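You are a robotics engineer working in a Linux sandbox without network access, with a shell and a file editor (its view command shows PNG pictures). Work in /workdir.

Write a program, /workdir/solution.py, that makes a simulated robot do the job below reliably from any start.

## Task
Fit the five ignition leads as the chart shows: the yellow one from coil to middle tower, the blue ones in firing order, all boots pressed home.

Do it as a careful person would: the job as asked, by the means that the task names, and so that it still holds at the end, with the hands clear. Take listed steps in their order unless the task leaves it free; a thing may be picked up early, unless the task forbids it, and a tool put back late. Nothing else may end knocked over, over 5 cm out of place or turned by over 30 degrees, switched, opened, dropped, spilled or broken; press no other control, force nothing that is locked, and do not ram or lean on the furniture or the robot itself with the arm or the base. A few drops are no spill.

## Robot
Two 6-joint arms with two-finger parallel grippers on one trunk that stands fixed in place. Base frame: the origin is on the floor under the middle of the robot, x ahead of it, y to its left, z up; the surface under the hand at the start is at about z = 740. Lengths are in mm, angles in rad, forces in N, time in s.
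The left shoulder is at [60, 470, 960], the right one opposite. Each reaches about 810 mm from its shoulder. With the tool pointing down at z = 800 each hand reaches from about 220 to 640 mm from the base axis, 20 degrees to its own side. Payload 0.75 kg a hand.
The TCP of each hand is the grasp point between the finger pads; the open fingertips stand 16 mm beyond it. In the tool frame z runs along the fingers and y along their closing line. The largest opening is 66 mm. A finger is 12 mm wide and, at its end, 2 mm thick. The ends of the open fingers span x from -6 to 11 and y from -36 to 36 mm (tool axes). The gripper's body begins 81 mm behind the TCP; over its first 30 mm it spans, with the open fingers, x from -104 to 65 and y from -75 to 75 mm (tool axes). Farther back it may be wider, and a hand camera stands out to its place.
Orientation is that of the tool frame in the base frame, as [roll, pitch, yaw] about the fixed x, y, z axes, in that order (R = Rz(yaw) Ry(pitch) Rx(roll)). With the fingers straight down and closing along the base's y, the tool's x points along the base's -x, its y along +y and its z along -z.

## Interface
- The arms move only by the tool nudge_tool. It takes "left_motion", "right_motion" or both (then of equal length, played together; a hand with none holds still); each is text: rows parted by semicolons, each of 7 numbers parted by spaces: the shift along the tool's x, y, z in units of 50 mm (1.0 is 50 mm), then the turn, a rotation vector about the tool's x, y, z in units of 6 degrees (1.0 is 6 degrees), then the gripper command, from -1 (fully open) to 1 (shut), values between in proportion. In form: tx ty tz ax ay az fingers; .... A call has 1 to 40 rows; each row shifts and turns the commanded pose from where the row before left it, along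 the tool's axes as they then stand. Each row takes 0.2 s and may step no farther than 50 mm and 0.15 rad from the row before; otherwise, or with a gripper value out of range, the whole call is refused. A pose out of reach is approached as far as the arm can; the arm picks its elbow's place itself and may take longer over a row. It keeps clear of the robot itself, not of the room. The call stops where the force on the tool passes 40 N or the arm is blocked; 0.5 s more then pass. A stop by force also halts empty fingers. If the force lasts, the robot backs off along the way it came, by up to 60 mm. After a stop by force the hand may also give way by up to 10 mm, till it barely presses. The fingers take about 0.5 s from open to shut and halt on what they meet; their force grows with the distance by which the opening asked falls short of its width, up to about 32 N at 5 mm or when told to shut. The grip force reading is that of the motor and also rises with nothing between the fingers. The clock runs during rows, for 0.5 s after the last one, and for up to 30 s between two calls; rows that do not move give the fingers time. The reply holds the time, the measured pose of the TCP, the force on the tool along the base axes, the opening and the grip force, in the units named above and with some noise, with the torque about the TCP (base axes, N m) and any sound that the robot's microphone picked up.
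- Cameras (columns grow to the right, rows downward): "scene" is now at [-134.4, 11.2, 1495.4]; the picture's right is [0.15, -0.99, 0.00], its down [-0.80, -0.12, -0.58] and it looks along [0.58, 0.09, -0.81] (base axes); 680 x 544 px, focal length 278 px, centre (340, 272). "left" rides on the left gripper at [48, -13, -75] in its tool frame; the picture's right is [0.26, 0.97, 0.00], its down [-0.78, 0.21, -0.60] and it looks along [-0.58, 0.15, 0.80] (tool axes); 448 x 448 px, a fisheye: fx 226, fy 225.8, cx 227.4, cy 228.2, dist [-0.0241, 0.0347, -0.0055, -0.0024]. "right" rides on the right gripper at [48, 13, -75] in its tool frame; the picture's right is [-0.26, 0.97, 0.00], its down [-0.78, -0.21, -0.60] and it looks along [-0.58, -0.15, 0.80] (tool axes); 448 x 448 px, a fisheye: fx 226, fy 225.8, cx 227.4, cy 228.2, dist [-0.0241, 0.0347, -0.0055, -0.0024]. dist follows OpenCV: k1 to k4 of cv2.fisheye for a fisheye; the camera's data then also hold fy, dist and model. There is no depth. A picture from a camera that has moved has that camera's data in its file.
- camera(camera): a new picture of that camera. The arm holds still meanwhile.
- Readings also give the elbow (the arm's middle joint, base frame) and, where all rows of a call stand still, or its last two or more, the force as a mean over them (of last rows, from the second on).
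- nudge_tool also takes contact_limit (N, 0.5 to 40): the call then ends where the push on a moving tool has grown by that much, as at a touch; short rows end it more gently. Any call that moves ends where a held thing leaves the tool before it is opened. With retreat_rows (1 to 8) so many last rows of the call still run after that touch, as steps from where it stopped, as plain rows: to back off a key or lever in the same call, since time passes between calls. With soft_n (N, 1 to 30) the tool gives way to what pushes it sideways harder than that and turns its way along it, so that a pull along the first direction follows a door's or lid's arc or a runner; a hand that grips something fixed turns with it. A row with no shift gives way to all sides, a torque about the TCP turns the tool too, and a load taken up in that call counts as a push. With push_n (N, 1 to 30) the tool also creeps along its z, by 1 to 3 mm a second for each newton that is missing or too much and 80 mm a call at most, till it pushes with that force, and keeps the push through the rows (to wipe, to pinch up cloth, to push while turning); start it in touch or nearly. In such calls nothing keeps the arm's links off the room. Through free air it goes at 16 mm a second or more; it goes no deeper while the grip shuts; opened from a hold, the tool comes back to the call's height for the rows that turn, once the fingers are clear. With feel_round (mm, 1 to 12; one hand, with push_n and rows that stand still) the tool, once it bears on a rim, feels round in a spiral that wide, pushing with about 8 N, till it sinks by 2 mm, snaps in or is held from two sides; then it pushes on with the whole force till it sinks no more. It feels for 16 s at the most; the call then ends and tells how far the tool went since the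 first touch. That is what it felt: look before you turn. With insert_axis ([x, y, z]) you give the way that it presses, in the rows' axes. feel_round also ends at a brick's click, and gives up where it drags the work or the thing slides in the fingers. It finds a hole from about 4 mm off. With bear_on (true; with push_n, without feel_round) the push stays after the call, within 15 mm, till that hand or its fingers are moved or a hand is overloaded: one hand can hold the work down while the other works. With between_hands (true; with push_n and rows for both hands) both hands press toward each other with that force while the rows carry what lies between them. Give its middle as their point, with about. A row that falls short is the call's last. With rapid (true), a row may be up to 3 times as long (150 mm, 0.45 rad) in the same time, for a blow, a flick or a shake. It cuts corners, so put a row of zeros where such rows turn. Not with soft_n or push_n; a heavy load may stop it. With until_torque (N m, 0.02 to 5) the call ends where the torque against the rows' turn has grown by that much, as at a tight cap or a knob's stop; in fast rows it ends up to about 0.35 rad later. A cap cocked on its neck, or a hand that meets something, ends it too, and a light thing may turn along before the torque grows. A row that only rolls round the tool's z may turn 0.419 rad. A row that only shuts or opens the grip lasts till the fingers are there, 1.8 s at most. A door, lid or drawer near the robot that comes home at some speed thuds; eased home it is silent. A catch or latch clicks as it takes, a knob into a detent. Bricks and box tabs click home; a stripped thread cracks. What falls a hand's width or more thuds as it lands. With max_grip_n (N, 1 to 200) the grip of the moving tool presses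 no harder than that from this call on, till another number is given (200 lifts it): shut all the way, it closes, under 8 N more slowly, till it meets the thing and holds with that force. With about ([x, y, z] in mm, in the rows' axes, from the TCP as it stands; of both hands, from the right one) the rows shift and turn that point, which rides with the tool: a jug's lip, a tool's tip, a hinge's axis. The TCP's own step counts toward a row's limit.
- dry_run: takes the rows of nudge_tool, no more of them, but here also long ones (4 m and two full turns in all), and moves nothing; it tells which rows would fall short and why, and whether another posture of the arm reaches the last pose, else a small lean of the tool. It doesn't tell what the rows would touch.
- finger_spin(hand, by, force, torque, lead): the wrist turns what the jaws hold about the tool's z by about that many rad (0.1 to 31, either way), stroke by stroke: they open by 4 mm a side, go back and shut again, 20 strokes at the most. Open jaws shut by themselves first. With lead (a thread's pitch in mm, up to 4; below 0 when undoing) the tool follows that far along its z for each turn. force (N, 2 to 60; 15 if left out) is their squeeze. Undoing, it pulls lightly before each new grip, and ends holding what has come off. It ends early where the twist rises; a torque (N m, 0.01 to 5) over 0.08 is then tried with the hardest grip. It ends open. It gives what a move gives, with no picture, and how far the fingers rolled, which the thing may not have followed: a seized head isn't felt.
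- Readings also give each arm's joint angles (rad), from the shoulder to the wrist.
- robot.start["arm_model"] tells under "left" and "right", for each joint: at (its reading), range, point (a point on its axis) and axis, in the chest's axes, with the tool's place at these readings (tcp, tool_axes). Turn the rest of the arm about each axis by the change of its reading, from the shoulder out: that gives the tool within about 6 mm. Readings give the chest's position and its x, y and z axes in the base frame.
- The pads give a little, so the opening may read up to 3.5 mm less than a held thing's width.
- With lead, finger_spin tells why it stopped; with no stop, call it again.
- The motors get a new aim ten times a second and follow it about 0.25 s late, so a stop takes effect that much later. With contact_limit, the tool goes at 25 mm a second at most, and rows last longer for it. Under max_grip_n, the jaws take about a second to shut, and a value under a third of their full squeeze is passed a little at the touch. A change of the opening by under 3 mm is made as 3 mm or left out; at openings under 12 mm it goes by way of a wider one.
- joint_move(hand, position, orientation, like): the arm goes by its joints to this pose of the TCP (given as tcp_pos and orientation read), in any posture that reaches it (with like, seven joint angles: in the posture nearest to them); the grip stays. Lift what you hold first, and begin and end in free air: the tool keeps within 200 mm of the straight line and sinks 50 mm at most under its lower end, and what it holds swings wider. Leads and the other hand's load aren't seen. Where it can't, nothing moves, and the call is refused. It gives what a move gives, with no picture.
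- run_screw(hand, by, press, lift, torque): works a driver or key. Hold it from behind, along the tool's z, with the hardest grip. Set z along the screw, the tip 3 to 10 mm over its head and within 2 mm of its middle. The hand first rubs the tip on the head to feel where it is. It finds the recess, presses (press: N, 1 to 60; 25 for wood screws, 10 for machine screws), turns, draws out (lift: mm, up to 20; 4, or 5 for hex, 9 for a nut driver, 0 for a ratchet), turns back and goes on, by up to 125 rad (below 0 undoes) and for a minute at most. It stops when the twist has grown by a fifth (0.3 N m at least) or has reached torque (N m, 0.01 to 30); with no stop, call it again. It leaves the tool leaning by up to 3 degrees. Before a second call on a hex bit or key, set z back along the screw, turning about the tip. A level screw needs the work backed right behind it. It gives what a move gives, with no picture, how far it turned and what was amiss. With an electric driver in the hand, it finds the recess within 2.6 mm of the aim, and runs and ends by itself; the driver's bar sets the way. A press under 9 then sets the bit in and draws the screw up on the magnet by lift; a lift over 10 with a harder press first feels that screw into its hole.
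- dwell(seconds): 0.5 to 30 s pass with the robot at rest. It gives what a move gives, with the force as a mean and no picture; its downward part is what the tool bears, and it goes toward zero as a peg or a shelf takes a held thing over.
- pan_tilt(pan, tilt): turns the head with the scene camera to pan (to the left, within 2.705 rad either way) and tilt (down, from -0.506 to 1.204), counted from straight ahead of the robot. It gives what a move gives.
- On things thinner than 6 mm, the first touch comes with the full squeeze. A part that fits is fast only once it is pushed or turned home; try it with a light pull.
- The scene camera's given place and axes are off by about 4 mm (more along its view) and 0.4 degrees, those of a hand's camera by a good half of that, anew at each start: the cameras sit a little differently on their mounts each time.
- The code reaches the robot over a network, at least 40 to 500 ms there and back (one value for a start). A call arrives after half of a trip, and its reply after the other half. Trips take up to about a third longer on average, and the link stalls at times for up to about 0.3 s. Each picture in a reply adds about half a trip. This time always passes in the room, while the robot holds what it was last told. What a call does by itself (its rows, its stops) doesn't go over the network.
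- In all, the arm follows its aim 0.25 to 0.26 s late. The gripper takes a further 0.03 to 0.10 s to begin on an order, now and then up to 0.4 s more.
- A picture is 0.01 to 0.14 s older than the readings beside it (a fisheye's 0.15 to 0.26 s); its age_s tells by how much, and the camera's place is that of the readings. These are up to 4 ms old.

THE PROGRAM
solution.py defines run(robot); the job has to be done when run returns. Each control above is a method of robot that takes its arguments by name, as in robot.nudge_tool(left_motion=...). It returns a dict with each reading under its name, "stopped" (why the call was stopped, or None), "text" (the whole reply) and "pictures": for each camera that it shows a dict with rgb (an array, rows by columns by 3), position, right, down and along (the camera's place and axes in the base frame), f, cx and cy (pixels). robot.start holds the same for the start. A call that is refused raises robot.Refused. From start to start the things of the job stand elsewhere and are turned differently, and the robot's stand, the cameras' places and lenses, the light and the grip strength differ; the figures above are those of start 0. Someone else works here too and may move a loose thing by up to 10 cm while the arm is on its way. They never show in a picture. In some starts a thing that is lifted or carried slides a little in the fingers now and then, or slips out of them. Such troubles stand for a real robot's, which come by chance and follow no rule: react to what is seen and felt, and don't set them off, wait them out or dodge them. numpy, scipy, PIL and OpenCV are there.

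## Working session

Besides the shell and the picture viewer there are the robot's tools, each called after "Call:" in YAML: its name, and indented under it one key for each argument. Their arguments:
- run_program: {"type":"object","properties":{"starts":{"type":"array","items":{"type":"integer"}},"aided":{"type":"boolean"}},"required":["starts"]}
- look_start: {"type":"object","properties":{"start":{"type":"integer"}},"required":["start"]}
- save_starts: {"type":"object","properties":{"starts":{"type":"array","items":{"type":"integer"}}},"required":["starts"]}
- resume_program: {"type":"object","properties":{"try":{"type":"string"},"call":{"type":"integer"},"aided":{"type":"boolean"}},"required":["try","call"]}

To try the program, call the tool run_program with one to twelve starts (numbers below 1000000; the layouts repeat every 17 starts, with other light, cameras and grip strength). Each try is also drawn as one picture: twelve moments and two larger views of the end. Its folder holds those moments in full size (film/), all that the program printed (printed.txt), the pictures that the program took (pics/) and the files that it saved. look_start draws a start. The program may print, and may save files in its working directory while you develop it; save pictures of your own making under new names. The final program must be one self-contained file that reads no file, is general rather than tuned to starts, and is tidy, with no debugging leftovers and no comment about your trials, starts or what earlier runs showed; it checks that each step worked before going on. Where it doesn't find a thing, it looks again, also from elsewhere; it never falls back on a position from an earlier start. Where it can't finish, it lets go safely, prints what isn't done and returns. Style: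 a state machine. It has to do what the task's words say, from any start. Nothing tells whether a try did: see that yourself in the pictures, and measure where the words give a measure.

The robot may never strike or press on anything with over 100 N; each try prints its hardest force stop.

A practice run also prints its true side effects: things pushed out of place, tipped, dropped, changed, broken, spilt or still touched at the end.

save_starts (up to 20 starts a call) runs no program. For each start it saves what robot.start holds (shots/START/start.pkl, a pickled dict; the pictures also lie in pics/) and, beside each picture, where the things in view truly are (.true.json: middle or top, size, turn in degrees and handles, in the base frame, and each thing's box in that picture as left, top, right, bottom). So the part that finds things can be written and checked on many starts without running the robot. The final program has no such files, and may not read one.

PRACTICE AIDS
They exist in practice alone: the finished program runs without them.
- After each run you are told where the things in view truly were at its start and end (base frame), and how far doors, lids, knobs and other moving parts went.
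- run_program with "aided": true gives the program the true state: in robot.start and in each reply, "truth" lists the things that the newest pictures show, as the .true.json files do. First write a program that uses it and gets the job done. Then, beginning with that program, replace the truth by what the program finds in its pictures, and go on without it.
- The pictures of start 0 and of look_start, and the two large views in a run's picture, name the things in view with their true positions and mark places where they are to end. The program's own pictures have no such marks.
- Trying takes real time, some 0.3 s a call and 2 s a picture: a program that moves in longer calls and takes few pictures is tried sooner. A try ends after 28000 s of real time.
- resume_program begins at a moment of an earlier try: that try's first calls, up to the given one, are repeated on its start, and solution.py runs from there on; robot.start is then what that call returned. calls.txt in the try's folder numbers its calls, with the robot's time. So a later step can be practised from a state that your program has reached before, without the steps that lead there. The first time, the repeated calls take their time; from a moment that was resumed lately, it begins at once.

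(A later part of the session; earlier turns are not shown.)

```bash
cd /workdir && cat parts/1_base.py parts/4_arms.py
```

```text
"""Fits the five ignition leads: coil to middle tower, and the plug leads in firing order.

The arms are first calibrated against the holes and bolts of the engine.  Each lead is then
lifted by one boot till it hangs free, the other hand takes the hanging end, and the boots are
steered into their holes by the hand cameras and pressed till they click.
Lengths are in mm, angles in rad, and all places in the base frame unless said otherwise.
"""
import copy
import itertools

import cv2
import numpy as np
from scipy.optimize import least_squares
from scipy.sparse import coo_matrix
from scipy.sparse.csgraph import dijkstra
from scipy.spatial.transform import Rotation

rad = np.radians
norm = np.linalg.norm
AHEAD, LEFT, UP = np.eye(3)


# ---------------------------------------------------------------- geometry

def unit(v):
    v = np.asarray(v, float)
    return v / np.maximum(norm(v, axis=-1, keepdims=True), 1e-12)


def turn(vector):
    return Rotation.from_rotvec(vector).as_matrix()


def turn_vector(matrix):
    return Rotation.from_matrix(matrix).as_rotvec()


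def about_y(a):
    return np.array([[np.cos(a), 0, np.sin(a)], [0, 1, 0], [-np.sin(a), 0, np.cos(a)]])


def about_z(a):
    return np.array([[np.cos(a), -np.sin(a), 0], [np.sin(a), np.cos(a), 0], [0, 0, 1]])


def heading(azimuth):
    return np.array([np.cos(azimuth), np.sin(azimuth), 0])


def across(v, axis):
    """The part of v that is square to the unit vector axis."""
    return v - axis * np.sum(v * axis, axis=-1, keepdims=True)


def grip_axes(tip, side, tilt):
    """Tool axes for a boot that points along tip.

    The fingers come in along side, leaning toward the tip by tilt; the tip is on the camera's side.
    """
    side = unit(across(side, tip))
    x = np.cos(tilt) * tip - np.sin(tilt) * side
    z = np.sin(tilt) * tip + np.cos(tilt) * side
    return np.array([x, np.cross(z, x), z]).T


def facing(azimuth, dip):
    """Tool axes with the fingers toward azimuth, dip below level, and the camera underneath."""
    return grip_axes(-UP, heading(azimuth), dip)


def grid(*axes):
    return np.stack(np.meshgrid(*axes, indexing='ij'), -1).reshape(-1, len(axes))


class Chain:
    """Closed-form kinematics of a waist, shoulder, elbow and three-axis wrist."""

    def __init__(self, model, chest):
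        points = np.array(model['point'])
        upper, reach = points[3] - points[1], points[5] - points[1]
        self.shoulder = points[1] + chest
        self.sense = np.sign(model['axis'][0][2])
        self.upper, self.fore = norm(upper), norm(points[5] - points[3])
        self.hand = norm(model['tcp'] - points[5])
        self.bend = np.arccos(upper[2] / self.upper) * np.sign(upper[:2] @ reach[:2]) - model['at'][1]
        self.low, self.high = np.delete(model['range'], 2, axis=0).T

    def links(self, q):
        waist = about_z(self.sense * q[0])
        fore = waist @ about_y(q[1] + q[2])
        rolled = fore @ about_z(self.sense * q[3])
        elbow = self.shoulder + self.upper * (waist @ about_y(q[1] + self.bend))[:, 2]
        wrist = elbow + self.fore * fore[:, 2]
        return waist, fore, rolled, elbow, wrist, rolled @ about_y(q[4]) @ about_z(self.sense * q[5])

    def pose(self, q):
        *_, wrist, axes = self.links(q)
        return wrist + self.hand * axes[:, 2], axes

    def levers(self, q, point):
        """How far a point that rides with the tool moves per radian of each joint (3 x 6)."""
        waist, fore, rolled, elbow, wrist, axes = self.links(q)
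        spins = [self.sense * UP, waist[:, 1], waist[:, 1],
                 self.sense * fore[:, 2], rolled[:, 1], self.sense * axes[:, 2]]
        pivots = np.array([self.shoulder, self.shoulder, elbow, wrist, wrist, wrist])
        return np.cross(spins, point - pivots).T

    def joints(self, place, axes):
        """The posture with the elbow up and the wrist bent forward; stretched if out of reach."""
        w = place - self.hand * axes[:, 2] - self.shoulder
        elbow = np.arccos(np.clip((w @ w - self.upper ** 2 - self.fore ** 2) / (2 * self.upper * self.fore), -1, 1))
        lift = (np.arctan2(np.hypot(w[0], w[1]), w[2])
                - np.arctan2(self.fore * np.sin(elbow), self.upper + self.fore * np.cos(elbow)))
        waist = np.arctan2(w[1], w[0])
        m = (about_z(waist) @ about_y(lift + elbow)).T @ axes
        return np.array([self.sense * waist, lift - self.bend, elbow + self.bend,
                         self.sense * np.arctan2(m[1, 2], m[0, 2]), np.arccos(np.clip(m[2, 2], -1, 1)),
                         self.sense * np.arctan2(m[2, 1], -m[2, 0])])

    def slack(self, q):
        """How far a posture is from the joint limits and from a straight elbow or wrist."""
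        return min((q - self.low).min(), (self.high - q).min(), q[2] - self.bend - .2, q[4] - .2)


class View:
    """A picture with the place and axes of its camera."""

    gripping = False    # whether these are in the frame of a tool whose fingers hold a boot

    def __init__(self, picture):
        self.rgb = np.asarray(picture['rgb'], np.float32)
        self.place = np.array(picture['position'], float)
        u, _, v = np.linalg.svd(np.array([picture['right'], picture['down'], picture['along']]).T)
        self.axes = u @ v
        self.focal = np.array([picture['f'], picture.get('fy', picture['f'])])
        self.centre = np.array([picture['cx'], picture['cy']]) - .5
        self.fisheye = picture['dist'] if picture.get('model') == 'fisheye' else None

    def from_tool(self, place, axes):
        """This view in the frame of the tool that holds a boot before it."""
        view = copy.copy(self)
        view.place, view.axes, view.gripping = (self.place - place) @ axes, axes.T @ self.axes, True
        return view

    def pixels(self, points):
        p = (points - self.place) @ self.axes
        if self.fisheye is None:
            scale = 1 / np.maximum(p[..., 2], 1e-6)
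        else:
            radius = np.hypot(p[..., 0], p[..., 1]) + 1e-9
            angle = np.minimum(np.arctan2(radius, p[..., 2]), 1.5)
            scale = angle * np.polyval([*self.fisheye[::-1], 1], angle * angle) / radius
        return self.centre + self.focal * p[..., :2] * scale[..., None]

    def sample(self, image, points):
        """The values of an image of this view at an array of points with two or more dimensions."""
        return read_pixels(image, self.pixels(points))

    def sees(self, points, margin=1.02):
        """Whether points lie within the lens's field."""
        pixel = self.pixels(points)
        inside = ((pixel > 3) & (pixel < np.array(self.rgb.shape[1::-1]) - 4)).all(-1)
        return inside & (unit(points - self.place) @ self.axes[:, 2] > np.cos(margin))


def read_pixels(image, pixels):
    flat = pixels.reshape(-1, 2).astype(np.float32)
    rows = np.resize(flat, (len(flat) // 1024 + 1, 1024, 2))
    values = cv2.remap(image, rows, None, cv2.INTER_LINEAR)
    return values.reshape(-1, *image.shape[2:])[:len(flat)].reshape(pixels.shape[:-1] + image.shape[2:])


def ramp(value, low, high):
    return np.clip((value - low) / (high - low), 0, 1).astype(np.float32)


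# ---------------------------------------------------------------- arms and motion

STIFFNESS = np.array([100, 200, 250, 40, 120, 25.])     # N m per rad of each joint
SHARED_LAG = np.array([.4, 0, .3, .5, .4, .5])          # how much one way's lag tells of the other's
DEAD = rad(.07)                                         # a joint is not moved by less


class Setback(Exception):
    """A step did not work out."""


class Arm:
    """One arm: its calibration, its motors' friction and what it was last told."""

    def __init__(self, side, start):
        self.side = side
        self.sign = 1 if side == 'left' else -1
        self.chain = Chain(start['arm_model'][side], np.array(start['chest position']))
        self.offset = np.zeros(6)
        self.mount_error = np.zeros(6)
        self.lag = rad([[.12, 1.5, .4, .45, .2, -.1], [-.18, -.55, -.45, .2, -.1, -.25]])
        self.way = np.zeros(6, int)
        self.opening = 66.
        self.held = None        # the boot in the fingers, in the tool's frame
        self.read(start)
        self.aim = self.q.copy()
        place, axes = self.chain.pose(self.q)
        camera = View(start['pictures'][side])
        self.mount = (camera.place - place) @ axes, axes.T @ camera.axes

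    def read(self, reply):
        axes = Rotation.from_euler('xyz', reply[self.side + '_orientation']).as_matrix()
        self.q = self.chain.joints(np.array(reply[self.side + '_tcp_pos']), axes)
        self.width = reply[self.side + '_gripper_width']

    def pose(self, q=None):
        """The true place and axes of the tool."""
        return self.chain.pose((self.q if q is None else q) + self.offset)

    def joints(self, place, axes):
        return self.chain.joints(place, axes) - self.offset

    def slack(self, place, axes):
        return self.chain.slack(self.joints(place, axes))

    def radial(self, place):
        """The azimuth from the shoulder to a place."""
        x, y, _ = place - self.chain.shoulder
        return np.arctan2(y, x)

    def holding(self, tip, azimuth):
        """The tool's pose that holds its boot pointing down with the tip at a place."""
        side = unit(across(LEFT, self.held.axis))
        axes = facing(azimuth, 0) @ np.array([self.held.axis, side, np.cross(self.held.axis, side)])
        return tip - axes @ self.held.tip, axes

    def boot(self):
        """The held boot in the base frame."""
        return self.held.placed(*self.pose())

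    def hull(self, place, axes):
        """Points on the outside of the gripper, short of its fingertips."""
        points = np.r_[grid([-8, 8], [-27, 27], [-35]), grid([-18, 18], [-36, 36], [-65]),
                       grid([-25, 25], [-75, -38, 0, 38, 75], [-81, -111]),
                       grid([53, 77], -13 * self.sign + np.array([-12, 12]), [-68, -92]),
                       grid([-104], [-23, 23], [-90]), grid([-112], [-23, 23], [-118]), grid([-65], [-23, 23], [-100]),
                       grid([-30, 30], [-30, 30], [-160, -215])]
        return place + points @ axes.T

    def camera_pose(self, q):
        place, axes = self.pose(q)
        return (place + axes @ (self.mount[0] + self.mount_error[:3]),
                axes @ turn(self.mount_error[3:]) @ self.mount[1])

    def posture_of(self, view):
        """The joints that a fresh picture's own camera data stand for."""
        axes = view.axes @ self.mount[1].T
        return self.chain.joints(view.place - axes @ self.mount[0], axes)

    def path(self, place, axes, speed=1., start=None):
        """Postures, one a row, that take the tool straight to a pose, easing in and out."""
        start = self.q if start is None else start
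        end = self.joints(place, axes)
        if self.chain.slack(end) < 0:
            raise Setback(f'a pose is out of the {self.side} arm\'s reach')
        origin, postures = self.pose(start)[0], []
        for t in np.linspace(0, 1, 25):
            q = start + (end - start) * t
            for _ in range(4):
                point = self.pose(q)[0]
                levers = self.chain.levers(q + self.offset, point)[:, :3]
                miss = origin + (place - origin) * t - point
                q[:3] += np.linalg.solve(levers.T @ levers + 400 * np.eye(3), levers.T @ miss)
            postures.append(q)
        steps = [max(norm(place - origin) / 24 / 28, np.abs(b - a).max() / .1,
                     norm(turn_vector(self.pose(a)[1].T @ self.pose(b)[1])) / .095)
                 for a, b in zip(postures, postures[1:])]
        length = np.r_[0, np.cumsum(np.array(steps) / speed + 1e-9)]
        rows = int(length[-1] + min(3, length[-1])) + 1
        pace = np.minimum(np.minimum(np.arange(rows), np.arange(rows)[::-1]) + 1, 4)
        marks = np.cumsum(pace) / pace.sum() * length[-1]
        return list(np.array([np.interp(marks, length, joint) for joint in np.transpose(postures)]).T)

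    def lead(self, path):
        """Motor aims for a path: each joint is led by the lag that friction gives it that way."""
        held, aim, aims = self.q, self.aim, []
        self.driven = np.zeros(6, bool)
        for q in path:
            moves = np.abs(q - held) > DEAD
            self.way = np.where(moves, q > held, self.way)
            self.driven |= moves
            held = np.where(moves, q, held)
            aim = np.where(moves, q - self.lag[self.way, range(6)], aim)
            aims.append(aim)
        return aims

    def learn_lag(self):
        """Draws the lags toward what the last free move showed."""
        used = self.way, range(6)
        surprise = np.clip(self.q - self.aim - self.lag[used], -rad(1), rad(1)) * self.driven
        self.lag[used] += .55 * surprise
        self.lag[1 - self.way, range(6)] += SHARED_LAG * surprise
        self.lag = np.clip(self.lag, -rad(2), rad(3.2))

    def fill(self, aims):
        """The aims with rows put in between wherever a step would be too long."""
        filled = [self.aim]
        for aim in aims:
            last = filled[-1]
            (p, a), (r, b) = self.chain.pose(last), self.chain.pose(aim)
            parts = int(max(norm(r - p) / 46, norm(turn_vector(a.T @ b)) / .14)) + 1
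            filled += [last + (aim - last) * (k + 1) / parts for k in range(parts)]
        return filled[1:]

    def rows(self, aims):
        """The text of the rows that lead through the aims."""
        rows = []
        for aim in aims:
            (p, a), (r, b) = self.chain.pose(self.aim), self.chain.pose(aim)
            row = [*(r - p) @ a / 50, *turn_vector(a.T @ b) / rad(6), 1 - self.opening / 33]
            rows.append(' '.join(f'{value:.5f}' for value in row))
            self.aim = aim
        return '; '.join(rows)


class Rig:
    """The robot with both arms, their cameras and their calibration against the engine."""

    def __init__(self, robot):
        self.robot = robot
        self.left, self.right = self.arms = Arm('left', robot.start), Arm('right', robot.start)
        self.engine = None
        self.sightings = []
        self.clicked = False

    def other(self, arm):
        return self.right if arm is self.left else self.left

    def send(self, aims, rest=0):
        """Plays motor aims, a list for each arm that moves, and then rests for some rows."""
        aims = {arm: arm.fill(path) or [arm.aim] for arm, path in aims.items()}
        count = max(map(len, aims.values())) + rest
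        for first in range(0, count, 40):
            chunk = range(first, min(first + 40, count))
            reply = self.robot.nudge_tool(**{
                arm.side + '_motion': arm.rows([path[min(k, len(path) - 1)] for k in chunk])
                for arm, path in aims.items()})
            for arm in self.arms:
                arm.read(reply)
            self.clicked |= any(line.startswith('heard') and ('snap' in line or 'click' in line)
                                for line in reply['text'].splitlines())
            if reply['stopped'] or 'approached as far' in reply['text']:
                for arm in aims:
                    arm.aim = arm.q.copy()
                raise Setback(reply['stopped'] or 'an arm fell short')

    def follow(self, paths, rest=0):
        """Takes the arms along paths through free air, in step with each other."""
        beats = np.linspace(0, 1, max(map(len, paths.values())) + 1)[1:]
        self.send({arm: arm.lead(np.transpose([np.interp(beats, np.linspace(0, 1, len(path) + 1), joint)
                                               for joint in np.transpose([arm.q, *path])]))
                   for arm, path in paths.items()}, rest)
        for arm in paths:
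            arm.learn_lag()

    def move(self, arm, place, axes, speed=1., rest=0):
        self.follow({arm: arm.path(place, axes, speed)}, rest)

    def settle(self, arm, place, axes, within=.8):
        """Moves to a pose and makes up for friction till the tool is within so many mm of it."""
        for _ in range(6):
            self.move(arm, place, axes, .6, rest=1)
            if norm(arm.pose()[0] - place) < within:
                return

    def nudge(self, arm, place, axes, force=(0, 0, 0)):
        """A short move that may meet something, bearing on it with a force; gives the TCP's place."""
        q = arm.joints(place, axes)
        bend = arm.chain.levers(q + arm.offset, place).T @ force / 1000 / STIFFNESS
        aim = arm.lead([q + bend])[0]
        self.send({arm: [(arm.aim + aim) / 2, aim]}, rest=1)
        return arm.pose()[0]

    def relax(self, arm):
        """Takes the push off an arm."""
        aim = arm.q - arm.lag.mean(0)
        self.send({arm: [(arm.aim + aim) / 2, aim]}, rest=1)

    def jaws(self, arm, opening):
        arm.opening = opening
        self.send({arm: []}, rest=3)

    def scene(self):
        return View(self.robot.camera(camera='scene')['pictures']['scene'])

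    def look(self, arm):
        """A picture from a hand's camera, with the camera's true place and axes."""
        view = View(self.robot.camera(camera=arm.side)['pictures'][arm.side])
        view.posture = arm.posture_of(view)
        view.place, view.axes = arm.camera_pose(view.posture)
        return view

    def calibrate(self, arm, view, widely=False):
        """Adds the marks in a view to the calibration and corrects the view; gives the rays to them."""
        for reach in ((None, 6, 3) if widely else (4,)):
            rays = self.engine.sight(view, reach) if reach else self.engine.sight_widely(view)
            if len(rays) < (3 if widely else 1):
                return {}
            self.adjust(self.sightings + [(arm, view.posture, rays)])
            view.place, view.axes = arm.camera_pose(view.posture)
        self.sightings.append((arm, view.posture, rays))
        return rays

    def adjust(self, sightings):
        """Fits the engine's place and the arms' joint offsets and camera mounts to the sightings."""
        spread = np.r_[30, 30, 1.5, rad(3), np.tile(np.r_[rad([1, .5, .5, 3, 3, 3]), [2] * 3, rad([.3] * 3)], 2)]
        centre = np.r_[self.engine.state[:2], 0, self.engine.state[3], np.zeros(24)]
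        data = [(arm, posture, np.array([MARKS[name][1] for name in rays]), np.array(list(rays.values())),
                 np.array([[200 if MARKS[name][0] == 'bolt' else 450] for name in rays]))
                for arm, posture, rays in sightings]

        def misses(scaled):
            values = centre + scaled * spread
            self.engine.state = values[:4]
            for arm, own in zip(self.arms, values[4:].reshape(2, 12)):
                arm.offset, arm.mount_error = own[:6], own[6:]
            out = [scaled]
            for arm, posture, marks, rays, weight in data:
                place, axes = arm.camera_pose(posture)
                miss = (unit(self.engine.at(marks) - place) @ axes - rays) * weight
                out.append((miss / (1 + (miss ** 2).sum(1, keepdims=True) / 4) ** .25).ravel())
            return np.concatenate(out)

        now = np.r_[self.engine.state, np.concatenate([np.r_[arm.offset, arm.mount_error] for arm in self.arms])]
        misses(least_squares(misses, (now - centre) / spread, max_nfev=12, ftol=1e-4).x)
```

```bash
cd /workdir && cat parts/5_job.py
```

```text
# ---------------------------------------------------------------- the job

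# The far towers come first, then the middle one, then the near ones: the fingers come from the near side.
ORDER = ('lead 1', 'lead 3', 'coil lead', 'lead 2', 'lead 4')
DIP = rad(33)           # how far the fingers lean toward the tip of a boot that they take
CABLE_DIP = rad(10)     # the same for a hand that takes the cable behind the boot
PUSHES = (10, 15, 20, 24, 28, 32, 36)
# Views of the engine for each arm: the TCP in the engine's frame, the azimuth and the dip in degrees.
SURVEY = {'left': (((-120, 270, 1000), -10, 80), ((-55, 330, 905), -5, 60), ((-30, 225, 895), -15, 42),
                   ((-20, 430, 910), -75, 65), ((-190, 230, 890), -15, 58)),
          'right': (((-95, 50, 980), 20, 80), ((-45, 0, 920), 5, 62), ((-25, 0, 895), -8, 42),
                    ((-50, -150, 930), 70, 70), ((-190, 20, 890), 5, 58))}


def holes_of(lead):
    """The hole that is filled first, by the right hand, and the other one."""
    return ('middle tower', 'coil') if lead == 'coil lead' else (f'tower {lead[-1]}', f'plug {lead[-1]}')


def kind_for(hole):
    return 'plug' if hole.startswith('plug') else 'tower'


class Job:
    """The state machine: each state is a method that gives the next one."""

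    def __init__(self, robot):
        self.robot = robot
        self.rig = Rig(robot)
        self.left, self.right = self.rig.arms
        self.todo = list(ORDER)
        self.seated = set()
        self.misses = []        # where a boot could not be picked up
        self.setbacks = 0

    @property
    def engine(self):
        return self.rig.engine

    @property
    def lead(self):
        return self.todo[0]

    def run(self):
        state = self.survey
        while state:
            try:
                state = state()
            except (Setback, self.robot.Refused) as trouble:
                print(f'{state.__name__}: {trouble}')
                self.setbacks += 1
                state = None

    # ------------------------------------------------------------ finding the engine

    def park(self, *arms):
        self.rig.follow({arm: arm.path(np.array([300, 380 * arm.sign, 1050.]), facing(0, rad(90))) for arm in arms})

    def survey(self):
        rig = self.rig
        self.park(*rig.arms)
        seen = Engine.find(rig.scene())
        if seen is None:
            raise Setback('the engine is not in sight')
        rig.engine = copy.deepcopy(seen)
        for arm in rig.arms:
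            marks = 0
            for k, (local, azimuth, dip) in enumerate(SURVEY[arm.side]):
                place, axes = self.engine.at(local), facing(rad(azimuth), rad(dip))
                for _ in range(40):
                    if arm.slack(place, axes) < .1:
                        place = place - 10 * heading(arm.radial(place))
                rig.move(arm, place, axes, rest=1)
                marks += len(rig.calibrate(arm, rig.look(arm), widely=k < 2))
            self.park(arm)
            if marks < 18:
                raise Setback(f'the {arm.side} hand found too few marks on the engine')
        self.seen = seen
        return self.choose

    def table_map(self):
        """The table in a new picture of the scene, lined up with the engine as the hands found it."""
        view = self.rig.scene()
        middle, twist = np.array([0, 150, 0]), self.engine.axes @ self.seen.axes.T
        view.place, view.axes = self.engine.at(middle) + twist @ (view.place - self.seen.at(middle)), twist @ view.axes
        return TableMap(view, self.engine)

    # ------------------------------------------------------------ from the table into both hands

    def pick_pose(self, boot, tilt):
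        axes = grip_axes(unit(across(boot.axis, UP)), -UP, tilt)
        return boot.waist - axes @ (2, 0, 10), axes

    def pick_tilt(self, arm, boot):
        """The best tilt with which an arm can take a boot off the table; None if it cannot."""
        for tilt in rad([32, 26, 18, 8, -5, -20]):
            place, axes = self.pick_pose(boot, tilt)
            if (min(arm.slack(place + height * UP, axes) for height in (-5, 60, 120)) > .08
                    and self.engine.clearance(arm.hull(place, axes)).min() > 8):
                return tilt

    def choose(self):
        if not self.todo:
            return None
        self.park(*self.rig.arms)
        table = self.table_map()
        options = []
        for chance, boot in table.ends_of(self.lead, self.todo):
            for arm in self.rig.arms:
                tilt = self.pick_tilt(arm, boot)
                if tilt is not None:
                    own = self.lead == 'coil lead' or (arm is self.right) == (boot.kind == 'tower')
                    stays = tilt > rad(22) and not (arm is self.left and self.passes_on())
                    tried = sum(norm(boot.waist - miss) < 25 for miss in self.misses)
                    worth = 4 * chance + boot.likeness + 2 * own + .7 * stays + .5 * tilt
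                    options.append((worth - 2 * crowding(table.view, boot) - 1.5 * tried, arm, boot))
        if not options:
            raise Setback(f'no boot of {self.lead} is in sight and in reach')
        _, self.holder, self.target = max(options, key=lambda option: option[0])
        return self.pick

    def pick(self):
        rig, arm, boot = self.rig, self.holder, self.target
        tilt = self.pick_tilt(arm, boot)
        self.misses.append(boot.waist)
        arm.opening = 66
        for height, reach in ((120, 30), (60, 6)):
            place, axes = self.pick_pose(boot, tilt)
            rig.move(arm, place + height * UP, axes, rest=1)
            boot = find_lying(boot, [rig.look(arm)], self.engine.table, reach)
            tilt = self.pick_tilt(arm, boot)
            if boot.likeness < .72 or tilt is None:
                raise Setback('the boot is not where it was seen')
        place, axes = self.pick_pose(boot, tilt)
        arm.opening = 2 * boot.radius + 15
        rig.move(arm, place + 20 * UP, axes, .6)
        rig.settle(arm, place + 8 * UP, axes, 1.2)
        for height in range(5, -7, -2):
            if rig.nudge(arm, place + height * UP, axes)[2] > place[2] + height + 1.6:
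                break
        self.grip(arm, boot)
        rig.move(arm, place + 70 * UP, axes, .5)
        self.misses.pop()
        return self.hang

    def grip(self, arm, boot, width=None):
        """Shuts the fingers on a boot, or on a cable of the given width, and checks what they hold."""
        self.rig.jaws(arm, 0)
        if not -3.6 < arm.width - (width or 2 * boot.radius) < 1.5:
            self.rig.jaws(arm, 2 * boot.radius + 15)
            raise Setback(f'the {arm.side} fingers did not shut on the boot')
        arm.held = boot.relative_to(*arm.pose())

    def passes_on(self):
        """Whether the left hand cannot reach the lead's second hole, and has to pass that end on."""
        hole = holes_of(self.lead)[1]
        return self.lead == 'coil lead' or self.approach(self.left, hole) is None

    def hanging(self):
        """The holder's pose for letting the lead hang, and the lower boot as it should then hang."""
        arm, upper = self.holder, self.holder.held
        hole = holes_of(self.lead)[arm is self.right]
        lower = Boot(kind_for(hole), upper.colour, (self.engine.state[0] - 165, 45 * arm.sign, 0), -UP)
        lower.tip[2] = self.engine.table + 70
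        axes = grip_axes(UP, heading(arm.radial(lower.tip) + arm.sign * rad(25)), DIP)
        bend = lower.at(lower.length + CABLES[self.lead] - 45)
        return bend - axes @ upper.at(upper.length + 45), axes, lower

    def hang(self):
        """Lifts the lead by one end till it hangs free."""
        arm = self.holder
        place, axes, _ = self.hanging()
        self.rig.move(arm, place - 170 * UP, axes)
        self.rig.move(arm, place, axes, .25)
        return self.catch

    def find_hanging(self, arm, boot, azimuth, reach):
        """Looks for a boot that points down, from two places, and waits till it is still."""
        rig, axes = self.rig, facing(azimuth, DIP)
        arm.opening = 66
        rig.move(arm, boot.waist - 75 * heading(azimuth) + 20 * UP, axes, rest=1)
        sideways = np.linspace(-reach, reach, 33)
        shifts = grid(sideways, sideways, np.linspace(-reach, reach, 21) * .6)
        for _ in range(12):
            far = rig.look(arm)
            last, boot = boot, boot.search([far], shifts, [-UP]).fit([far])
            if boot.likeness < .6:
                raise Setback('no boot hangs where the length of the lead would put it')
            if norm(far.pixels(boot.waist) - far.pixels(last.waist)) < 1.5:
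                break
            shifts = shifts + last.waist - boot.waist
            self.robot.dwell(seconds=.7)
        rig.move(arm, boot.waist - 40 * heading(azimuth) + 12 * arm.sign * np.cross(UP, heading(azimuth)), axes, .6, rest=1)
        near = rig.look(arm)
        steps = np.arange(-12, 12.1, 1.5)
        boot = boot.search([far, near], grid(steps, steps, steps / 2), [-UP])
        boot = boot.fit([far, near], [(s, way, boot.at(s) @ way, 4) for s in (0, boot.length) for way in (AHEAD, LEFT)])
        if boot.likeness < .6:
            raise Setback('the hanging boot is not clear to see')
        return boot

    def take(self, arm, boot, azimuth, by_cable=False):
        """Takes a boot that points down, from the side; or its cable, so that the other hand can take the boot."""
        axes = facing(azimuth, CABLE_DIP if by_cable else DIP)
        place = boot.at(boot.length + 28) if by_cable else boot.waist - axes @ (2, 0, 5)
        arm.opening = 2 * boot.radius + 16
        self.rig.move(arm, place - 35 * heading(azimuth), axes, .6)
        self.rig.settle(arm, place, axes, 1.2)
        self.grip(arm, boot, 7 if by_cable else None)

    def catch(self):
        """The free hand takes the lower end."""
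        arm, lower = self.rig.other(self.holder), self.hanging()[2]
        azimuth = arm.radial(lower.tip) + arm.sign * rad(30)
        boot = self.find_hanging(arm, lower, azimuth, 40)
        self.take(arm, boot, azimuth, by_cable=arm is self.left and self.passes_on())
        upper = self.holder.held
        if upper.axis[2] < np.sin(rad(22)) or self.holder is self.left and self.passes_on():
            return self.turn_over
        return self.carry

    def both_level(self):
        """From a hanging lead to an arch between the hands, in front of the engine."""
        rig, span = self.rig, .55 * CABLES[self.lead] + 50
        place, axes = self.holder.pose()
        rig.move(self.holder, place - 30 * UP, axes)
        paths = {}
        for arm in rig.arms:
            tip = np.array([self.engine.state[0] - 165, arm.sign * span / 2, 900])
            paths[arm] = arm.path(*arm.holding(tip, arm.radial(tip) + arm.sign * rad(30)), .7)
        rig.follow(paths)

    def turn_over(self):
        """Hangs the lead from the other hand, so that the first can take its end anew."""
        rig, arm = self.rig, self.holder
        self.both_level()
        self.holder = rig.other(arm)
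        place, axes, lower = self.hanging()
        azimuth = arm.radial(lower.tip) + arm.sign * rad(30)
        rig.follow({self.holder: self.holder.path(place - 30 * UP, axes, .7),
                    arm: arm.path(*arm.holding(lower.tip, azimuth), .7)})
        rig.move(self.holder, place - 8 * UP, axes, .5)
        self.let_go(arm)
        return self.hang

    def let_go(self, arm):
        """Opens the fingers and draws them back."""
        self.rig.jaws(arm, 2 * arm.held.radius + 13)
        arm.held = None
        place, axes = arm.pose()
        self.rig.move(arm, place - 60 * axes[:, 2], axes, .5)

    # ------------------------------------------------------------ into the holes

    def approach(self, arm, hole, wish=0.):
        """The azimuth from which an arm best comes to a hole, near the wished one; None if it cannot."""
        best, waist = (.04, None), self.engine.mark(hole) + 18 * UP
        for azimuth in wish + rad(np.arange(-30, 31, 5)):
            slack = min(arm.slack(waist + height * UP, facing(azimuth, DIP)) for height in (-25, 50))
            inward = arm.sign * (azimuth - arm.radial(waist)) < 0
            if inward == bool(wish):
                best = max(best, (min(slack, .3) * (1 - .3 * abs(azimuth - wish)), azimuth), key=lambda pair: pair[0])
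        return best[1]

    def carry(self):
        """Brings both ends before their holes."""
        first, second = holes_of(self.lead)
        self.both_level()
        if self.passes_on():
            tip = self.engine.at((-75, 140, 835))
            azimuth = self.left.radial(tip) + rad(25)
        else:
            tip, azimuth = self.engine.mark(second) + (-40, 45, 45), self.approach(self.left, second)
        self.rig.follow({self.left: self.left.path(*self.left.holding(tip, azimuth), .7),
                         self.right: self.right.path(*self.right.holding(self.engine.mark(first) + (-60, 0, 55),
                                                                         self.approach(self.right, first)), .7)})
        return self.seat_first

    def gauge(self, arm, view):
        """Measures how the boot sits in the fingers."""
        view = view.from_tool(*arm.pose(view.posture))
        boot = arm.held.search([view], grid(np.arange(-10, 10.1), [-1, 0, 1], [0]), [arm.held.axis])
        boot = boot.fit([view], [(s, LEFT, 0, 1.5) for s in (boot.nose, boot.length)], loose=3)
        if boot.likeness < .5:
            raise Setback(f'the boot has shifted in the {arm.side} fingers')
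        arm.held = boot

    def seat(self, arm, hole, azimuth):
        """Steers the held boot into a hole, presses it home and lets go."""
        rig, mouth = self.rig, self.engine.mark(hole)
        rig.move(arm, *arm.holding(mouth + 42 * UP, azimuth), .7, rest=1)
        view = rig.look(arm)
        self.gauge(arm, view)
        for _, place in self.engine.spots(view, hole, 4)[:1]:
            mouth = place
        for shift in (0, 2.5, -2.5, 5, -5):
            aim = mouth + shift * heading(azimuth)
            rig.move(arm, *arm.holding(aim + 12 * UP, azimuth), .5, rest=1)
            self.gauge(arm, rig.look(arm))
            rig.settle(arm, *arm.holding(aim + 5 * UP, azimuth))
            for depth in (-2, 1, 4, 7):
                rig.nudge(arm, *arm.holding(aim - depth * UP, azimuth))
            if arm.boot().tip[2] < mouth[2] - 3:
                break
        else:
            raise Setback(f'the boot does not go into {hole}')
        rig.clicked = False
        place, axes = arm.holding(aim - arm.held.nose * UP, azimuth)
        for force in PUSHES:
            rig.nudge(arm, place, axes, -force * UP)
            if rig.clicked:
                break
        rig.relax(arm)
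        if not rig.clicked:
            raise Setback(f'the boot did not click into {hole}')
        self.seated.add(hole)
        self.let_go(arm)

    def seat_first(self):
        hole = holes_of(self.lead)[0]
        self.seat(self.right, hole, self.approach(self.right, hole))
        if self.passes_on():
            return self.pass_on
        self.park(self.right)
        return self.seat_second

    def pass_on(self):
        """The right hand takes the boot that hangs under the left fingers."""
        rig, left, right = self.rig, self.left, self.right
        tip = self.engine.at((-120, 80, 835))
        azimuth = max(right.radial(tip) + rad(45), rad(80))
        rig.move(right, self.engine.at((-150, -70, 960)), right.pose()[1])
        rig.move(right, self.engine.at((-150, -70, 930)), facing(azimuth, DIP))
        rig.move(left, *left.holding(tip, left.radial(tip) + rad(25)), .5)
        self.take(right, self.find_hanging(right, left.boot(), azimuth, 25), azimuth)
        self.let_go(left)
        self.park(left)
        return self.seat_second

    def seat_second(self):
        hole = holes_of(self.lead)[1]
        arm = self.left if self.left.held else self.right
        azimuth = self.approach(arm, hole, rad(70) if hole == 'coil' else 0.)
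        if hole == 'coil':
            self.rig.move(arm, *arm.holding(self.engine.at((-95, -60, 880)), azimuth), .6)
        self.seat(arm, hole, azimuth)
        print(f'{self.lead} is fitted')
        self.todo.pop(0)
        return self.choose


def run(robot):
    Job(robot).run()
```

```bash
cd /workdir && cat parts/2_engine.py parts/3_boots.py
```

```text
# ---------------------------------------------------------------- the engine
# Its own frame has the origin on the floor under the middle tower, and the axes of the base.

TABLE = 740.
BLACK, PALE, GREY = (20, 19, 20), (150, 140, 142), (105, 103, 105)
RED, BROWN = (160, 40, 40), (115, 52, 42)
RINGS = {'well': ((6.3, BLACK), (7.6, PALE), (11, RED)),
         'tower': ((4.2, BLACK), (5.3, PALE), (8, BROWN)),
         'port': ((11, BLACK), (14, GREY)),
         'bolt': ((3.8, (125, 110, 110)), (6.5, RED))}
FIRING_ORDER = (1, 3, 4, 2)
MARKS = {'middle tower': ('tower', (0, 0, 836)), 'coil': ('tower', (5, -111.7, 848))}
for step, number in enumerate(FIRING_ORDER):
    MARKS[f'tower {number}'] = 'tower', 34.9 * heading(rad(45 - 90 * step)) + 836 * UP
    MARKS[f'plug {number}'] = 'well', (0, 434.6 - 80 * number, 818.1)
    MARKS[f'port {number}'] = 'port', (-55.7, 434.6 - 80 * number, 764.2)
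for number, along in enumerate((374.6, 294.6, 234.6, 174.6, 94.6)):
    MARKS[f'bolt {number}'] = 'bolt', (-47.6, along, 788.3)
# Boxes round the plate, the head, its cover, the cap and the coil, with room for fitted boots.
BLOCKS = np.array([[(-67, -160, 700), (67, 424, 748)], [(-56, 68, 700), (56, 402, 789)],
                   [(-43, 78, 700), (43, 391, 819)], [(-12, 100, 700), (12, 370, 890)],
                   [(-47, -47, 700), (47, 47, 817)], [(-34, -34, 700), (34, 34, 890)],
                   [(-18, -135, 700), (28, -89, 832)], [(-4, -121, 700), (14, -103, 900)]], float)


def ring_template(kind):
    """A zero-mean picture of a round mark, its mask and its pitch in mm per pixel."""
    outer, ground = RINGS[kind][-1]
    pitch = outer / 18
    radius = np.hypot(*np.mgrid[-18:19, -18:19]) * pitch
    template = np.ones(radius.shape + (3,)) * ground
    for edge, colour in RINGS[kind][-2::-1]:
        template += ramp(edge - radius, -1.25 * pitch, 1.25 * pitch)[..., None] * (colour - template)
    mask = radius <= outer
    template = (template - template[mask].mean(0)) * mask[..., None]
    return (template / norm(template)).astype(np.float32), mask.astype(np.float32), pitch


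class Engine:
    """Where the engine stands, and how its round marks are found in pictures."""

    def __init__(self, x, y, yaw):
        self.state = np.array([x, y, 0., yaw])

    @property
    def axes(self):
        return about_z(self.state[3])

    @property
    def table(self):
        return TABLE + self.state[2]

    def at(self, local):
        return self.state[:3] + np.asarray(local, float) @ self.axes.T

    def mark(self, name):
        return self.at(MARKS[name][1])

    def clearance(self, points):
        """The distance of each point from the engine, negative inside it."""
        local = ((points - self.state[:3]) @ self.axes)[..., None, :]
        gaps = np.maximum(BLOCKS[:, 0] - local, local - BLOCKS[:, 1])
        return (norm(np.maximum(gaps, 0), axis=-1) + np.minimum(gaps.max(-1), 0)).min(-1)

    @classmethod
    def find(cls, view):
        """Finds the red cover in a picture of the scene; None if it is not there."""
        r, g, b = np.moveaxis(view.rgb + 8, -1, 0)
        red = ramp(r / np.maximum(g, b), 1.6, 2.3) * ramp(r, 60, 90)
        dark = cv2.GaussianBlur(ramp(view.rgb.max(2), 130, 20), (0, 0), .8)
        run = np.linspace(88, 381, 12)
        cues = [(red, 1, grid([-30, -15, 12], run, [815])),
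                (red, -1, np.r_[grid([46], run, [815]), grid([-58], run, [762]), grid([-25, 0, 25], [66, 403], [815])]),
                (dark, 1, np.array([place for kind, place in MARKS.values() if kind in ('well', 'port')]))]

        def match(places, yaws):
            score = np.array([sum(weight * view.sample(image, places[:, None] + points @ about_z(yaw).T).mean(1)
                                  for image, weight, points in cues) for yaw in yaws])
            k, i = np.unravel_index(score.argmax(), score.shape)
            return score[k, i], places[i], yaws[k]

        _, place, yaw = match(grid(np.arange(380, 720, 6.), np.arange(-400, 150, 6.), [0]), rad(np.arange(-12, 13, 3)))
        near = np.arange(-12, 12.1, 1)
        score, place, yaw = match(place + grid(near, near, [0]), yaw + rad(near / 4))
        return cls(place[0], place[1], yaw) if score > .9 else None

    def plane(self, name):
        """Two axes in the face of a mark."""
        return self.axes.T[1:] if MARKS[name][0] == 'port' else self.axes.T[:2]

    def shows(self, view, name):
        """Whether a mark faces the camera and is large enough to be measured."""
        kind, ray = MARKS[name][0], self.mark(name) - view.place
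        outward = -self.axes[:, 0] if kind == 'port' else UP
        return (view.sees(self.mark(name)) and -unit(ray) @ outward > .22
                and RINGS[kind][0][0] / norm(ray) * view.focal[0] > 2.5)

    def spots(self, view, name, reach):
        """Places within reach of a mark that look like it, as (likeness, place), best first."""
        template, mask, pitch = ring_template(MARKS[name][0])
        half = int(reach / pitch) + 2
        steps = np.arange(-half - 18, half + 19) * pitch
        u, v = self.plane(name)
        patch = view.sample(view.rgb, self.mark(name) + steps[:, None, None] * u + steps[None, :, None] * v)
        patch -= patch.mean((0, 1))

        def slide(image, kernel):
            return cv2.matchTemplate(np.ascontiguousarray(image), kernel, cv2.TM_CCORR)

        spread = slide((patch ** 2).sum(2), mask) - sum(slide(patch[..., c], mask) ** 2 for c in range(3)) / mask.sum()
        likeness = slide(patch, template) / np.sqrt(np.maximum(spread, 0) + 25 * mask.sum())
        peaks = (likeness == cv2.dilate(likeness, np.ones((9, 9)))) & (likeness > .6)
        found = []
        for i, j in np.argwhere(peaks[1:-1, 1:-1]) + 1:
            shift = [(a - c) / (2 * (a - 2 * b + c) - 1e-9) for a, b, c in (likeness[i - 1:i + 2, j], likeness[i, j - 1:j + 2])]
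            found.append((likeness[i, j], self.mark(name) + pitch * ((i - half + shift[0]) * u + (j - half + shift[1]) * v)))
        return sorted(found, key=lambda spot: -spot[0])[:4]

    def sight(self, view, reach):
        """The rays, in the camera's axes, to the marks that show close to where they are expected."""
        rays = {}
        for name in MARKS:
            if self.shows(view, name):
                for _, place in self.spots(view, name, reach)[:1]:
                    rays[name] = unit(place - view.place) @ view.axes
        return rays

    def sight_widely(self, view):
        """As sight, for a camera that may be several degrees off: takes the rays that agree on a turn."""
        spots = [(name, likeness, place) for name in MARKS if self.shows(view, name)
                 for likeness, place in self.spots(view, name, 15 + .16 * norm(self.mark(name) - view.place))]
        due = unit([self.mark(name) - view.place for name, _, _ in spots])
        seen = unit([place - view.place for _, _, place in spots])
        worth = np.array([likeness - .4 for _, likeness, _ in spots])
        best = np.zeros(len(spots))
        for pair in map(list, itertools.combinations(range(len(spots)), 2)):
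            u, _, v = np.linalg.svd(due[pair].T @ seen[pair] + .02 * np.eye(3))
            if np.trace(u @ v) > 1 + 2 * np.cos(.2):
                votes = worth * np.exp(-(norm(due - seen @ (u @ v).T, axis=1) / .035) ** 2)
                best = max(best, votes, key=np.sum)
        return {spots[i][0]: seen[i] @ view.axes for i in np.argsort(best) if best[i] > .1}


# ---------------------------------------------------------------- boots and leads

# For each kind of boot: the radius and length of its nose, of its body, and its whole length.
SHAPES = {'plug': (6.15, 28., 9.5, 28., 66.), 'tower': (3.9, 14., 8., 28., 52.)}
CABLES = {'lead 1': 500, 'lead 2': 420, 'lead 3': 420, 'lead 4': 330, 'coil lead': 240}


def colour_of(lead):
    return 'yellow' if lead == 'coil lead' else 'blue'


def tints(view):
    """How dark, how blue and how yellow each pixel is."""
    if not hasattr(view, 'tints'):
        r, g, b = np.moveaxis(cv2.GaussianBlur(view.rgb, (0, 0), .5), -1, 0)
        bright = np.maximum(r, b)
        view.tints = {'dark': ramp(bright, 100, 50),
                      'blue': ramp((b - r) / (b + r + 20), -.05, .25) * ramp(b, 45, 80),
                      'yellow': ramp((g - b) / (g + b + 20), .24, .4) * ramp(r, 45, 80)}
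    return view.tints


class Boot:
    """A boot of a kind on a cable of a colour, with the place of its tip and the way that points."""

    def __init__(self, kind, colour, tip, axis, likeness=0.):
        self.kind, self.colour, self.likeness = kind, colour, likeness
        self.tip, self.axis = np.array(tip, float), unit(axis)
        self.nose_radius, self.nose, self.radius, self.body, self.length = SHAPES[kind]

    def at(self, depth):
        """The point on the axis so far behind the tip."""
        return self.tip - np.multiply.outer(depth, self.axis)

    @property
    def waist(self):
        """Where the fingers take it."""
        return self.at(self.nose + self.body / 2 + 1)

    def placed(self, place, axes):
        """The boot in the base frame, if its pose is given in the frame of a tool."""
        return Boot(self.kind, self.colour, place + axes @ self.tip, axes @ self.axis, self.likeness)

    def relative_to(self, place, axes):
        return self.placed(-place @ axes, axes.T)

    def probes(self):
        """Where a picture should show what, as (tint, weight, rows of depth and side offset)."""
        body = self.nose + self.body * np.array([.15, .4, .65, .9])
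        nose = self.nose * np.array([.2, .45, .7])
        cable = self.length + np.array([4, 10, 16])
        beside = np.r_[grid(body, [-self.radius - 4, self.radius + 4]),
                       grid(nose[:2], [-self.nose_radius - 4, self.nose_radius + 4])]
        brass = self.kind == 'tower'
        return (('dark', .35, grid(body, self.radius * np.array([-.65, 0, .65]))),
                ('dark', .1, grid([self.length - 6], [0])),
                ('yellow' if brass else 'dark', .25, grid(nose, self.nose_radius * np.array([-.35, .35]))),
                ('dark', -.35, beside),
                ('dark', -.2, grid([-5, 3 if brass else -8], [0])),
                (self.colour, .3, grid(cable, [0])),
                (self.colour, -.2, grid(cable, [-9, 9])))

    def likenesses(self, view, tips, axis):
        """How well such a boot matches the picture with its tip at each of the places; 1 at best."""
        side = unit(np.cross(axis, tips - view.place))[:, None]
        return sum(weight * view.sample(tints(view)[tint], tips[:, None] - rows[:, :1] * axis + rows[:, 1:] * side).mean(1)
                   for tint, weight, rows in self.probes())

    def search(self, views, shifts, axes):
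        """The best match among the given shifts of the waist and ways of pointing."""
        best = None
        for axis in axes:
            tips = self.waist + shifts + norm(self.tip - self.waist) * axis
            score = np.mean([self.likenesses(view, tips, axis) for view in views], axis=0)
            if best is None or score.max() > best.likeness:
                best = Boot(self.kind, self.colour, tips[score.argmax()], axis, score.max())
        return best

    def outline(self, eye):
        """Points on the outline as seen from eye, its outward normals, and which of them are rubber."""
        gap = across(self.tip - eye, self.axis)
        away, side = unit(gap), unit(np.cross(self.axis, gap))
        slant = (self.at(self.nose) - eye) @ self.axis / norm(gap)
        near = -1 if slant > 0 else 1
        brass = self.kind == 'tower'
        bare = self.nose - 1.5 - max(slant, 0) * self.radius
        flanks = [(s, self.nose_radius, not brass) for s in np.linspace(4, max(bare, 5), 5)]
        flanks += [(s, self.radius, True) for s in self.nose + np.linspace(2, self.body - 2, 12)]
        flanks += [(self.length - s, 4 + .13 * s, True) for s in (1.5, 3, 4.5)]
        rims = [(self.nose, self.radius, True, near * np.array([.35, .5, .62]), 1),
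                (self.length, 4., True, -np.array([.85, 1]), -1)]
        if not brass:
            rims.append((.5, self.nose_radius - .7, True, near * np.array([.6, .8, .95]), 1))
        marks = []
        for sign in (-1, 1):
            for s, radius, rubber in flanks:
                lean = radius / norm(gap)
                out = sign * np.sqrt(1 - lean ** 2) * side - lean * away
                marks.append((self.at(s) + radius * out, out, rubber))
            for s, radius, rubber, cosines, way in rims:
                for c in cosines:
                    out = c * away + sign * np.sqrt(1 - c * c) * side
                    point = self.at(s) + radius * out
                    normal = unit(np.cross(np.cross(self.axis, out), point - eye))
                    marks.append((point, normal * np.sign(normal @ self.axis) * way, rubber))
        return [np.array(column) for column in zip(*marks)]

    def edges(self, view, reach):
        """The outline with, for each point, how far out the picture's edge lies (mm) and its weight."""
        points, normals, rubber = self.outline(view.place)
        pitch = norm(points - view.place, axis=1) / view.focal[0]
        steps = np.arange(-reach - 2.5, reach + 2.6, .25)
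        probes = points[:, None] + (pitch[:, None] * normals)[:, None] * steps[:, None]
        rgb = view.sample(view.rgb, probes)
        inside = np.where(rubber[:, None], view.sample(tints(view)['dark'], probes), 1)
        rise = norm(rgb[:, 14:-6] - rgb[:, 6:-14], axis=2) * inside[:, :-20]
        steps = steps[10:-10]
        peak = (rise * np.exp(-.5 * (steps / reach) ** 2)).argmax(1)
        close = np.abs(steps - steps[peak, None]) < 1.1
        strength = (rise * close).max(1)
        share = np.maximum(rise - .75 * strength[:, None], 0) * close + 1e-9
        shift = share @ steps / share.sum(1)
        weight = ramp(strength, 15, 60) * view.sees(points) * (np.abs(shift) < reach - .4) * np.where(rubber, 1, .6)
        if view.gripping:
            weight *= np.abs(points[:, 0] - 2) > 8.5
        return points, normals, shift * pitch, weight / pitch

    def fit(self, views, pins=(), loose=10.):
        """Draws the pose onto the edges in the views.

        Each pin is (depth, normal, level, tolerance): that point of the axis lies about in that plane.
        """
        boot = Boot(self.kind, self.colour, self.tip, self.axis)
        pins = [*pins, *((depth, normal, self.at(depth) @ normal, loose)
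                         for depth in (0, self.length) for normal in np.eye(3))]
        for reach in (5, 5, 4, 3, 2.5, 2, 2):
            rows, misses = [], []
            for view in views:
                points, normals, shift, weight = boot.edges(view, reach)
                weight = weight / .5 / np.sqrt(1 + (shift * weight / (.3 * reach)) ** 2)
                rows.append(np.c_[normals, np.cross(points - boot.tip, normals)] * weight[:, None])
                misses.append(shift * weight)
            for depth, normal, level, tolerance in pins:
                rows.append(np.r_[normal, np.cross(-depth * boot.axis, normal)][None] / tolerance)
                misses.append([(level - boot.at(depth) @ normal) / tolerance])
            rows.append(100 * np.r_[0, 0, 0, boot.axis][None])
            step = np.linalg.lstsq(np.concatenate(rows), np.concatenate(misses + [[0]]), rcond=None)[0]
            boot.tip, boot.axis = boot.tip + step[:3], turn(step[3:]) @ boot.axis
        boot.likeness = np.mean([boot.likenesses(view, boot.tip[None], boot.axis) for view in views])
        return boot


def find_lying(boot, views, table, reach):
    """Looks for a boot on the table within reach of where it is thought to lie."""
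    steps = np.arange(-reach, reach + 1, 1.5)
    way = np.arctan2(boot.axis[1], boot.axis[0])
    found = boot.search(views, grid(steps, steps, [table + boot.radius - boot.waist[2]]),
                        [heading(way + rad(a)) for a in range(-24, 25, 6)])
    return found.fit(views, [(s, UP, table + boot.radius + .3, 1.) for s in (boot.nose, boot.nose + boot.body)])


class TableMap:
    """The boots and cables that a picture of the scene shows on the table."""

    PITCH = 2.5

    def __init__(self, view, engine):
        self.view = view
        before = engine.at(grid(np.arange(-250, -80, 10), np.arange(-250, 450, 10), [TABLE]))
        r, g, b = np.moveaxis(view.rgb / np.median(view.sample(view.rgb, before), axis=0), -1, 0)
        view.tints = {'dark': ramp(np.maximum(r, b), .68, .3), 'blue': ramp(b - r, .12, .55),
                      'yellow': ramp(g - b, .1, .4)}
        xs, ys = np.arange(190, engine.state[0] + 80, self.PITCH), np.arange(-640, 640, self.PITCH)
        self.cells = grid(xs, ys, [engine.table + 6]).reshape(len(xs), len(ys), 3)
        x, y, _ = np.moveaxis((self.cells - engine.state[:3]) @ engine.axes, -1, 0)
        bare = (x < BLOCKS[0, 0, 0]) | (y > BLOCKS[0, 1, 1] + 5) | (y < BLOCKS[0, 0, 1] - np.maximum(x, 0) - 15)
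        self.maps = {name: view.sample(image, self.cells) * bare for name, image in view.tints.items()}
        self.boots = self.find_boots()

    def find_boots(self):
        """What each dark blot may be, the likeliest first."""
        dark = cv2.GaussianBlur(self.maps['dark'], (0, 0), 2.5)
        peaks = (dark == cv2.dilate(dark, np.ones((7, 7)))) & (dark > cv2.blur(dark, (21, 21)) + .25)
        steps = np.arange(-10, 11, 2.)
        boots = []
        for place in self.cells[peaks]:
            readings = []
            for kind, colour in (('plug', 'blue'), ('tower', 'blue'), ('tower', 'yellow')):
                boot = Boot(kind, colour, place, AHEAD)
                boot = boot.search([self.view], place + 3 * UP - boot.waist + grid(steps, steps, [0]),
                                   [heading(a) for a in rad(np.arange(0, 360, 7.5))])
                boot.likeness += .12 * (kind == 'tower')      # from afar the brass hardly shows
                readings.append(boot)
            best = max(boot.likeness for boot in readings)
            boots += [boot for boot in readings if boot.likeness > max(.62, best - .06)]
        return sorted(boots, key=lambda boot: -boot.likeness)

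    def cables(self, colour, starts, ends):
        """For each start and end boot, the length of the cable between them and how unlikely it is."""
        seen = np.maximum(self.maps[colour], .6 * self.maps['dark'])
        bare = (1 - cv2.dilate(seen, np.ones((2, 2)))).ravel() ** 2
        index = np.arange(seen.size).reshape(seen.shape)
        links = [(index[1:-1, 1:-1].ravel(), np.roll(index, step, (0, 1))[1:-1, 1:-1].ravel(), norm(step))
                 for step in ((0, 1), (1, 0), (1, 1), (1, -1))]
        a, b = (np.concatenate([link[k] for link in links]) for k in (0, 1))
        cost = np.concatenate([size * (1 + 6 * (bare[i] + bare[j])) for i, j, size in links])
        graph = coo_matrix((cost, (a, b)), (seen.size, seen.size))
        cells = self.cells.reshape(-1, 3)

        def root(boot):
            return norm(cells - boot.at(boot.length + 8), axis=1).argmin()

        lengths, doubts = np.zeros((2, len(starts), len(ends)))
        for i, start in enumerate(starts):
            before = dijkstra(graph, directed=False, indices=root(start), return_predecessors=True)[1]
            for j, end in enumerate(ends):
                route = [root(end)]
                while before[route[-1]] >= 0:
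                    route.append(before[route[-1]])
                line = cells[np.array(route)[np.linspace(0, len(route) - 1, len(route) // 10 + 2).astype(int)]]
                ways = np.r_[[-end.axis], unit(np.diff(line, axis=0)), [start.axis]]
                lengths[i, j] = norm(np.diff(line, axis=0), axis=1).sum() + 16
                doubts[i, j] = bare[route].sum() / 4 + (norm(np.diff(ways, axis=0), axis=1) ** 2).sum() * 2
        return lengths, doubts

    def ends_of(self, lead, loose):
        """The boots that may belong to a lead, as (chance, boot), when the loose leads are known."""
        if lead == 'coil lead':
            return [(1., boot) for boot in self.boots if boot.colour == 'yellow']
        due = [CABLES[name] for name in loose if name != 'coil lead']
        plugs, towers = ([boot for boot in self.boots if (boot.kind, boot.colour) == (kind, 'blue')][:len(due) + 1]
                         for kind in ('plug', 'tower'))
        lengths, doubts = self.cables('blue', plugs, towers)
        size = len(due) + 1
        misfit = np.full((len(due), size, size), 14.)
        misfit[:, :len(plugs), :len(towers)] = np.minimum(
            3 * np.log1p(((lengths - np.array(due)[:, None, None]) / 15) ** 2) + doubts, 16)
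        picks = np.array(list(itertools.permutations(range(size), len(due))))
        total = sum(misfit[k][np.ix_(picks[:, k], picks[:, k])] for k in range(len(due)))
        chance = np.exp(total.min() - total)
        chance /= chance.sum()
        owned = picks[:, np.equal(due, CABLES[lead])]
        return [(chance.sum(1 - side) @ (owned == k).any(1), boot)
                for side, boots in enumerate((plugs, towers)) for k, boot in enumerate(boots)]


def crowding(view, boot):
    """How much of other boots and cables lies where the fingers have to come down: 0 to 1."""
    side = np.cross(UP, boot.axis)
    spots = grid(np.arange(-7, 8, 2.), (boot.radius + np.array([4., 7, 10])))
    points = boot.waist - 4 * UP + spots[:, :1] * boot.axis + np.multiply.outer([-1, 1], spots[:, 1:] * side)
    return np.max([view.sample(image, points) for image in tints(view).values()], axis=0).mean(1).max()
```

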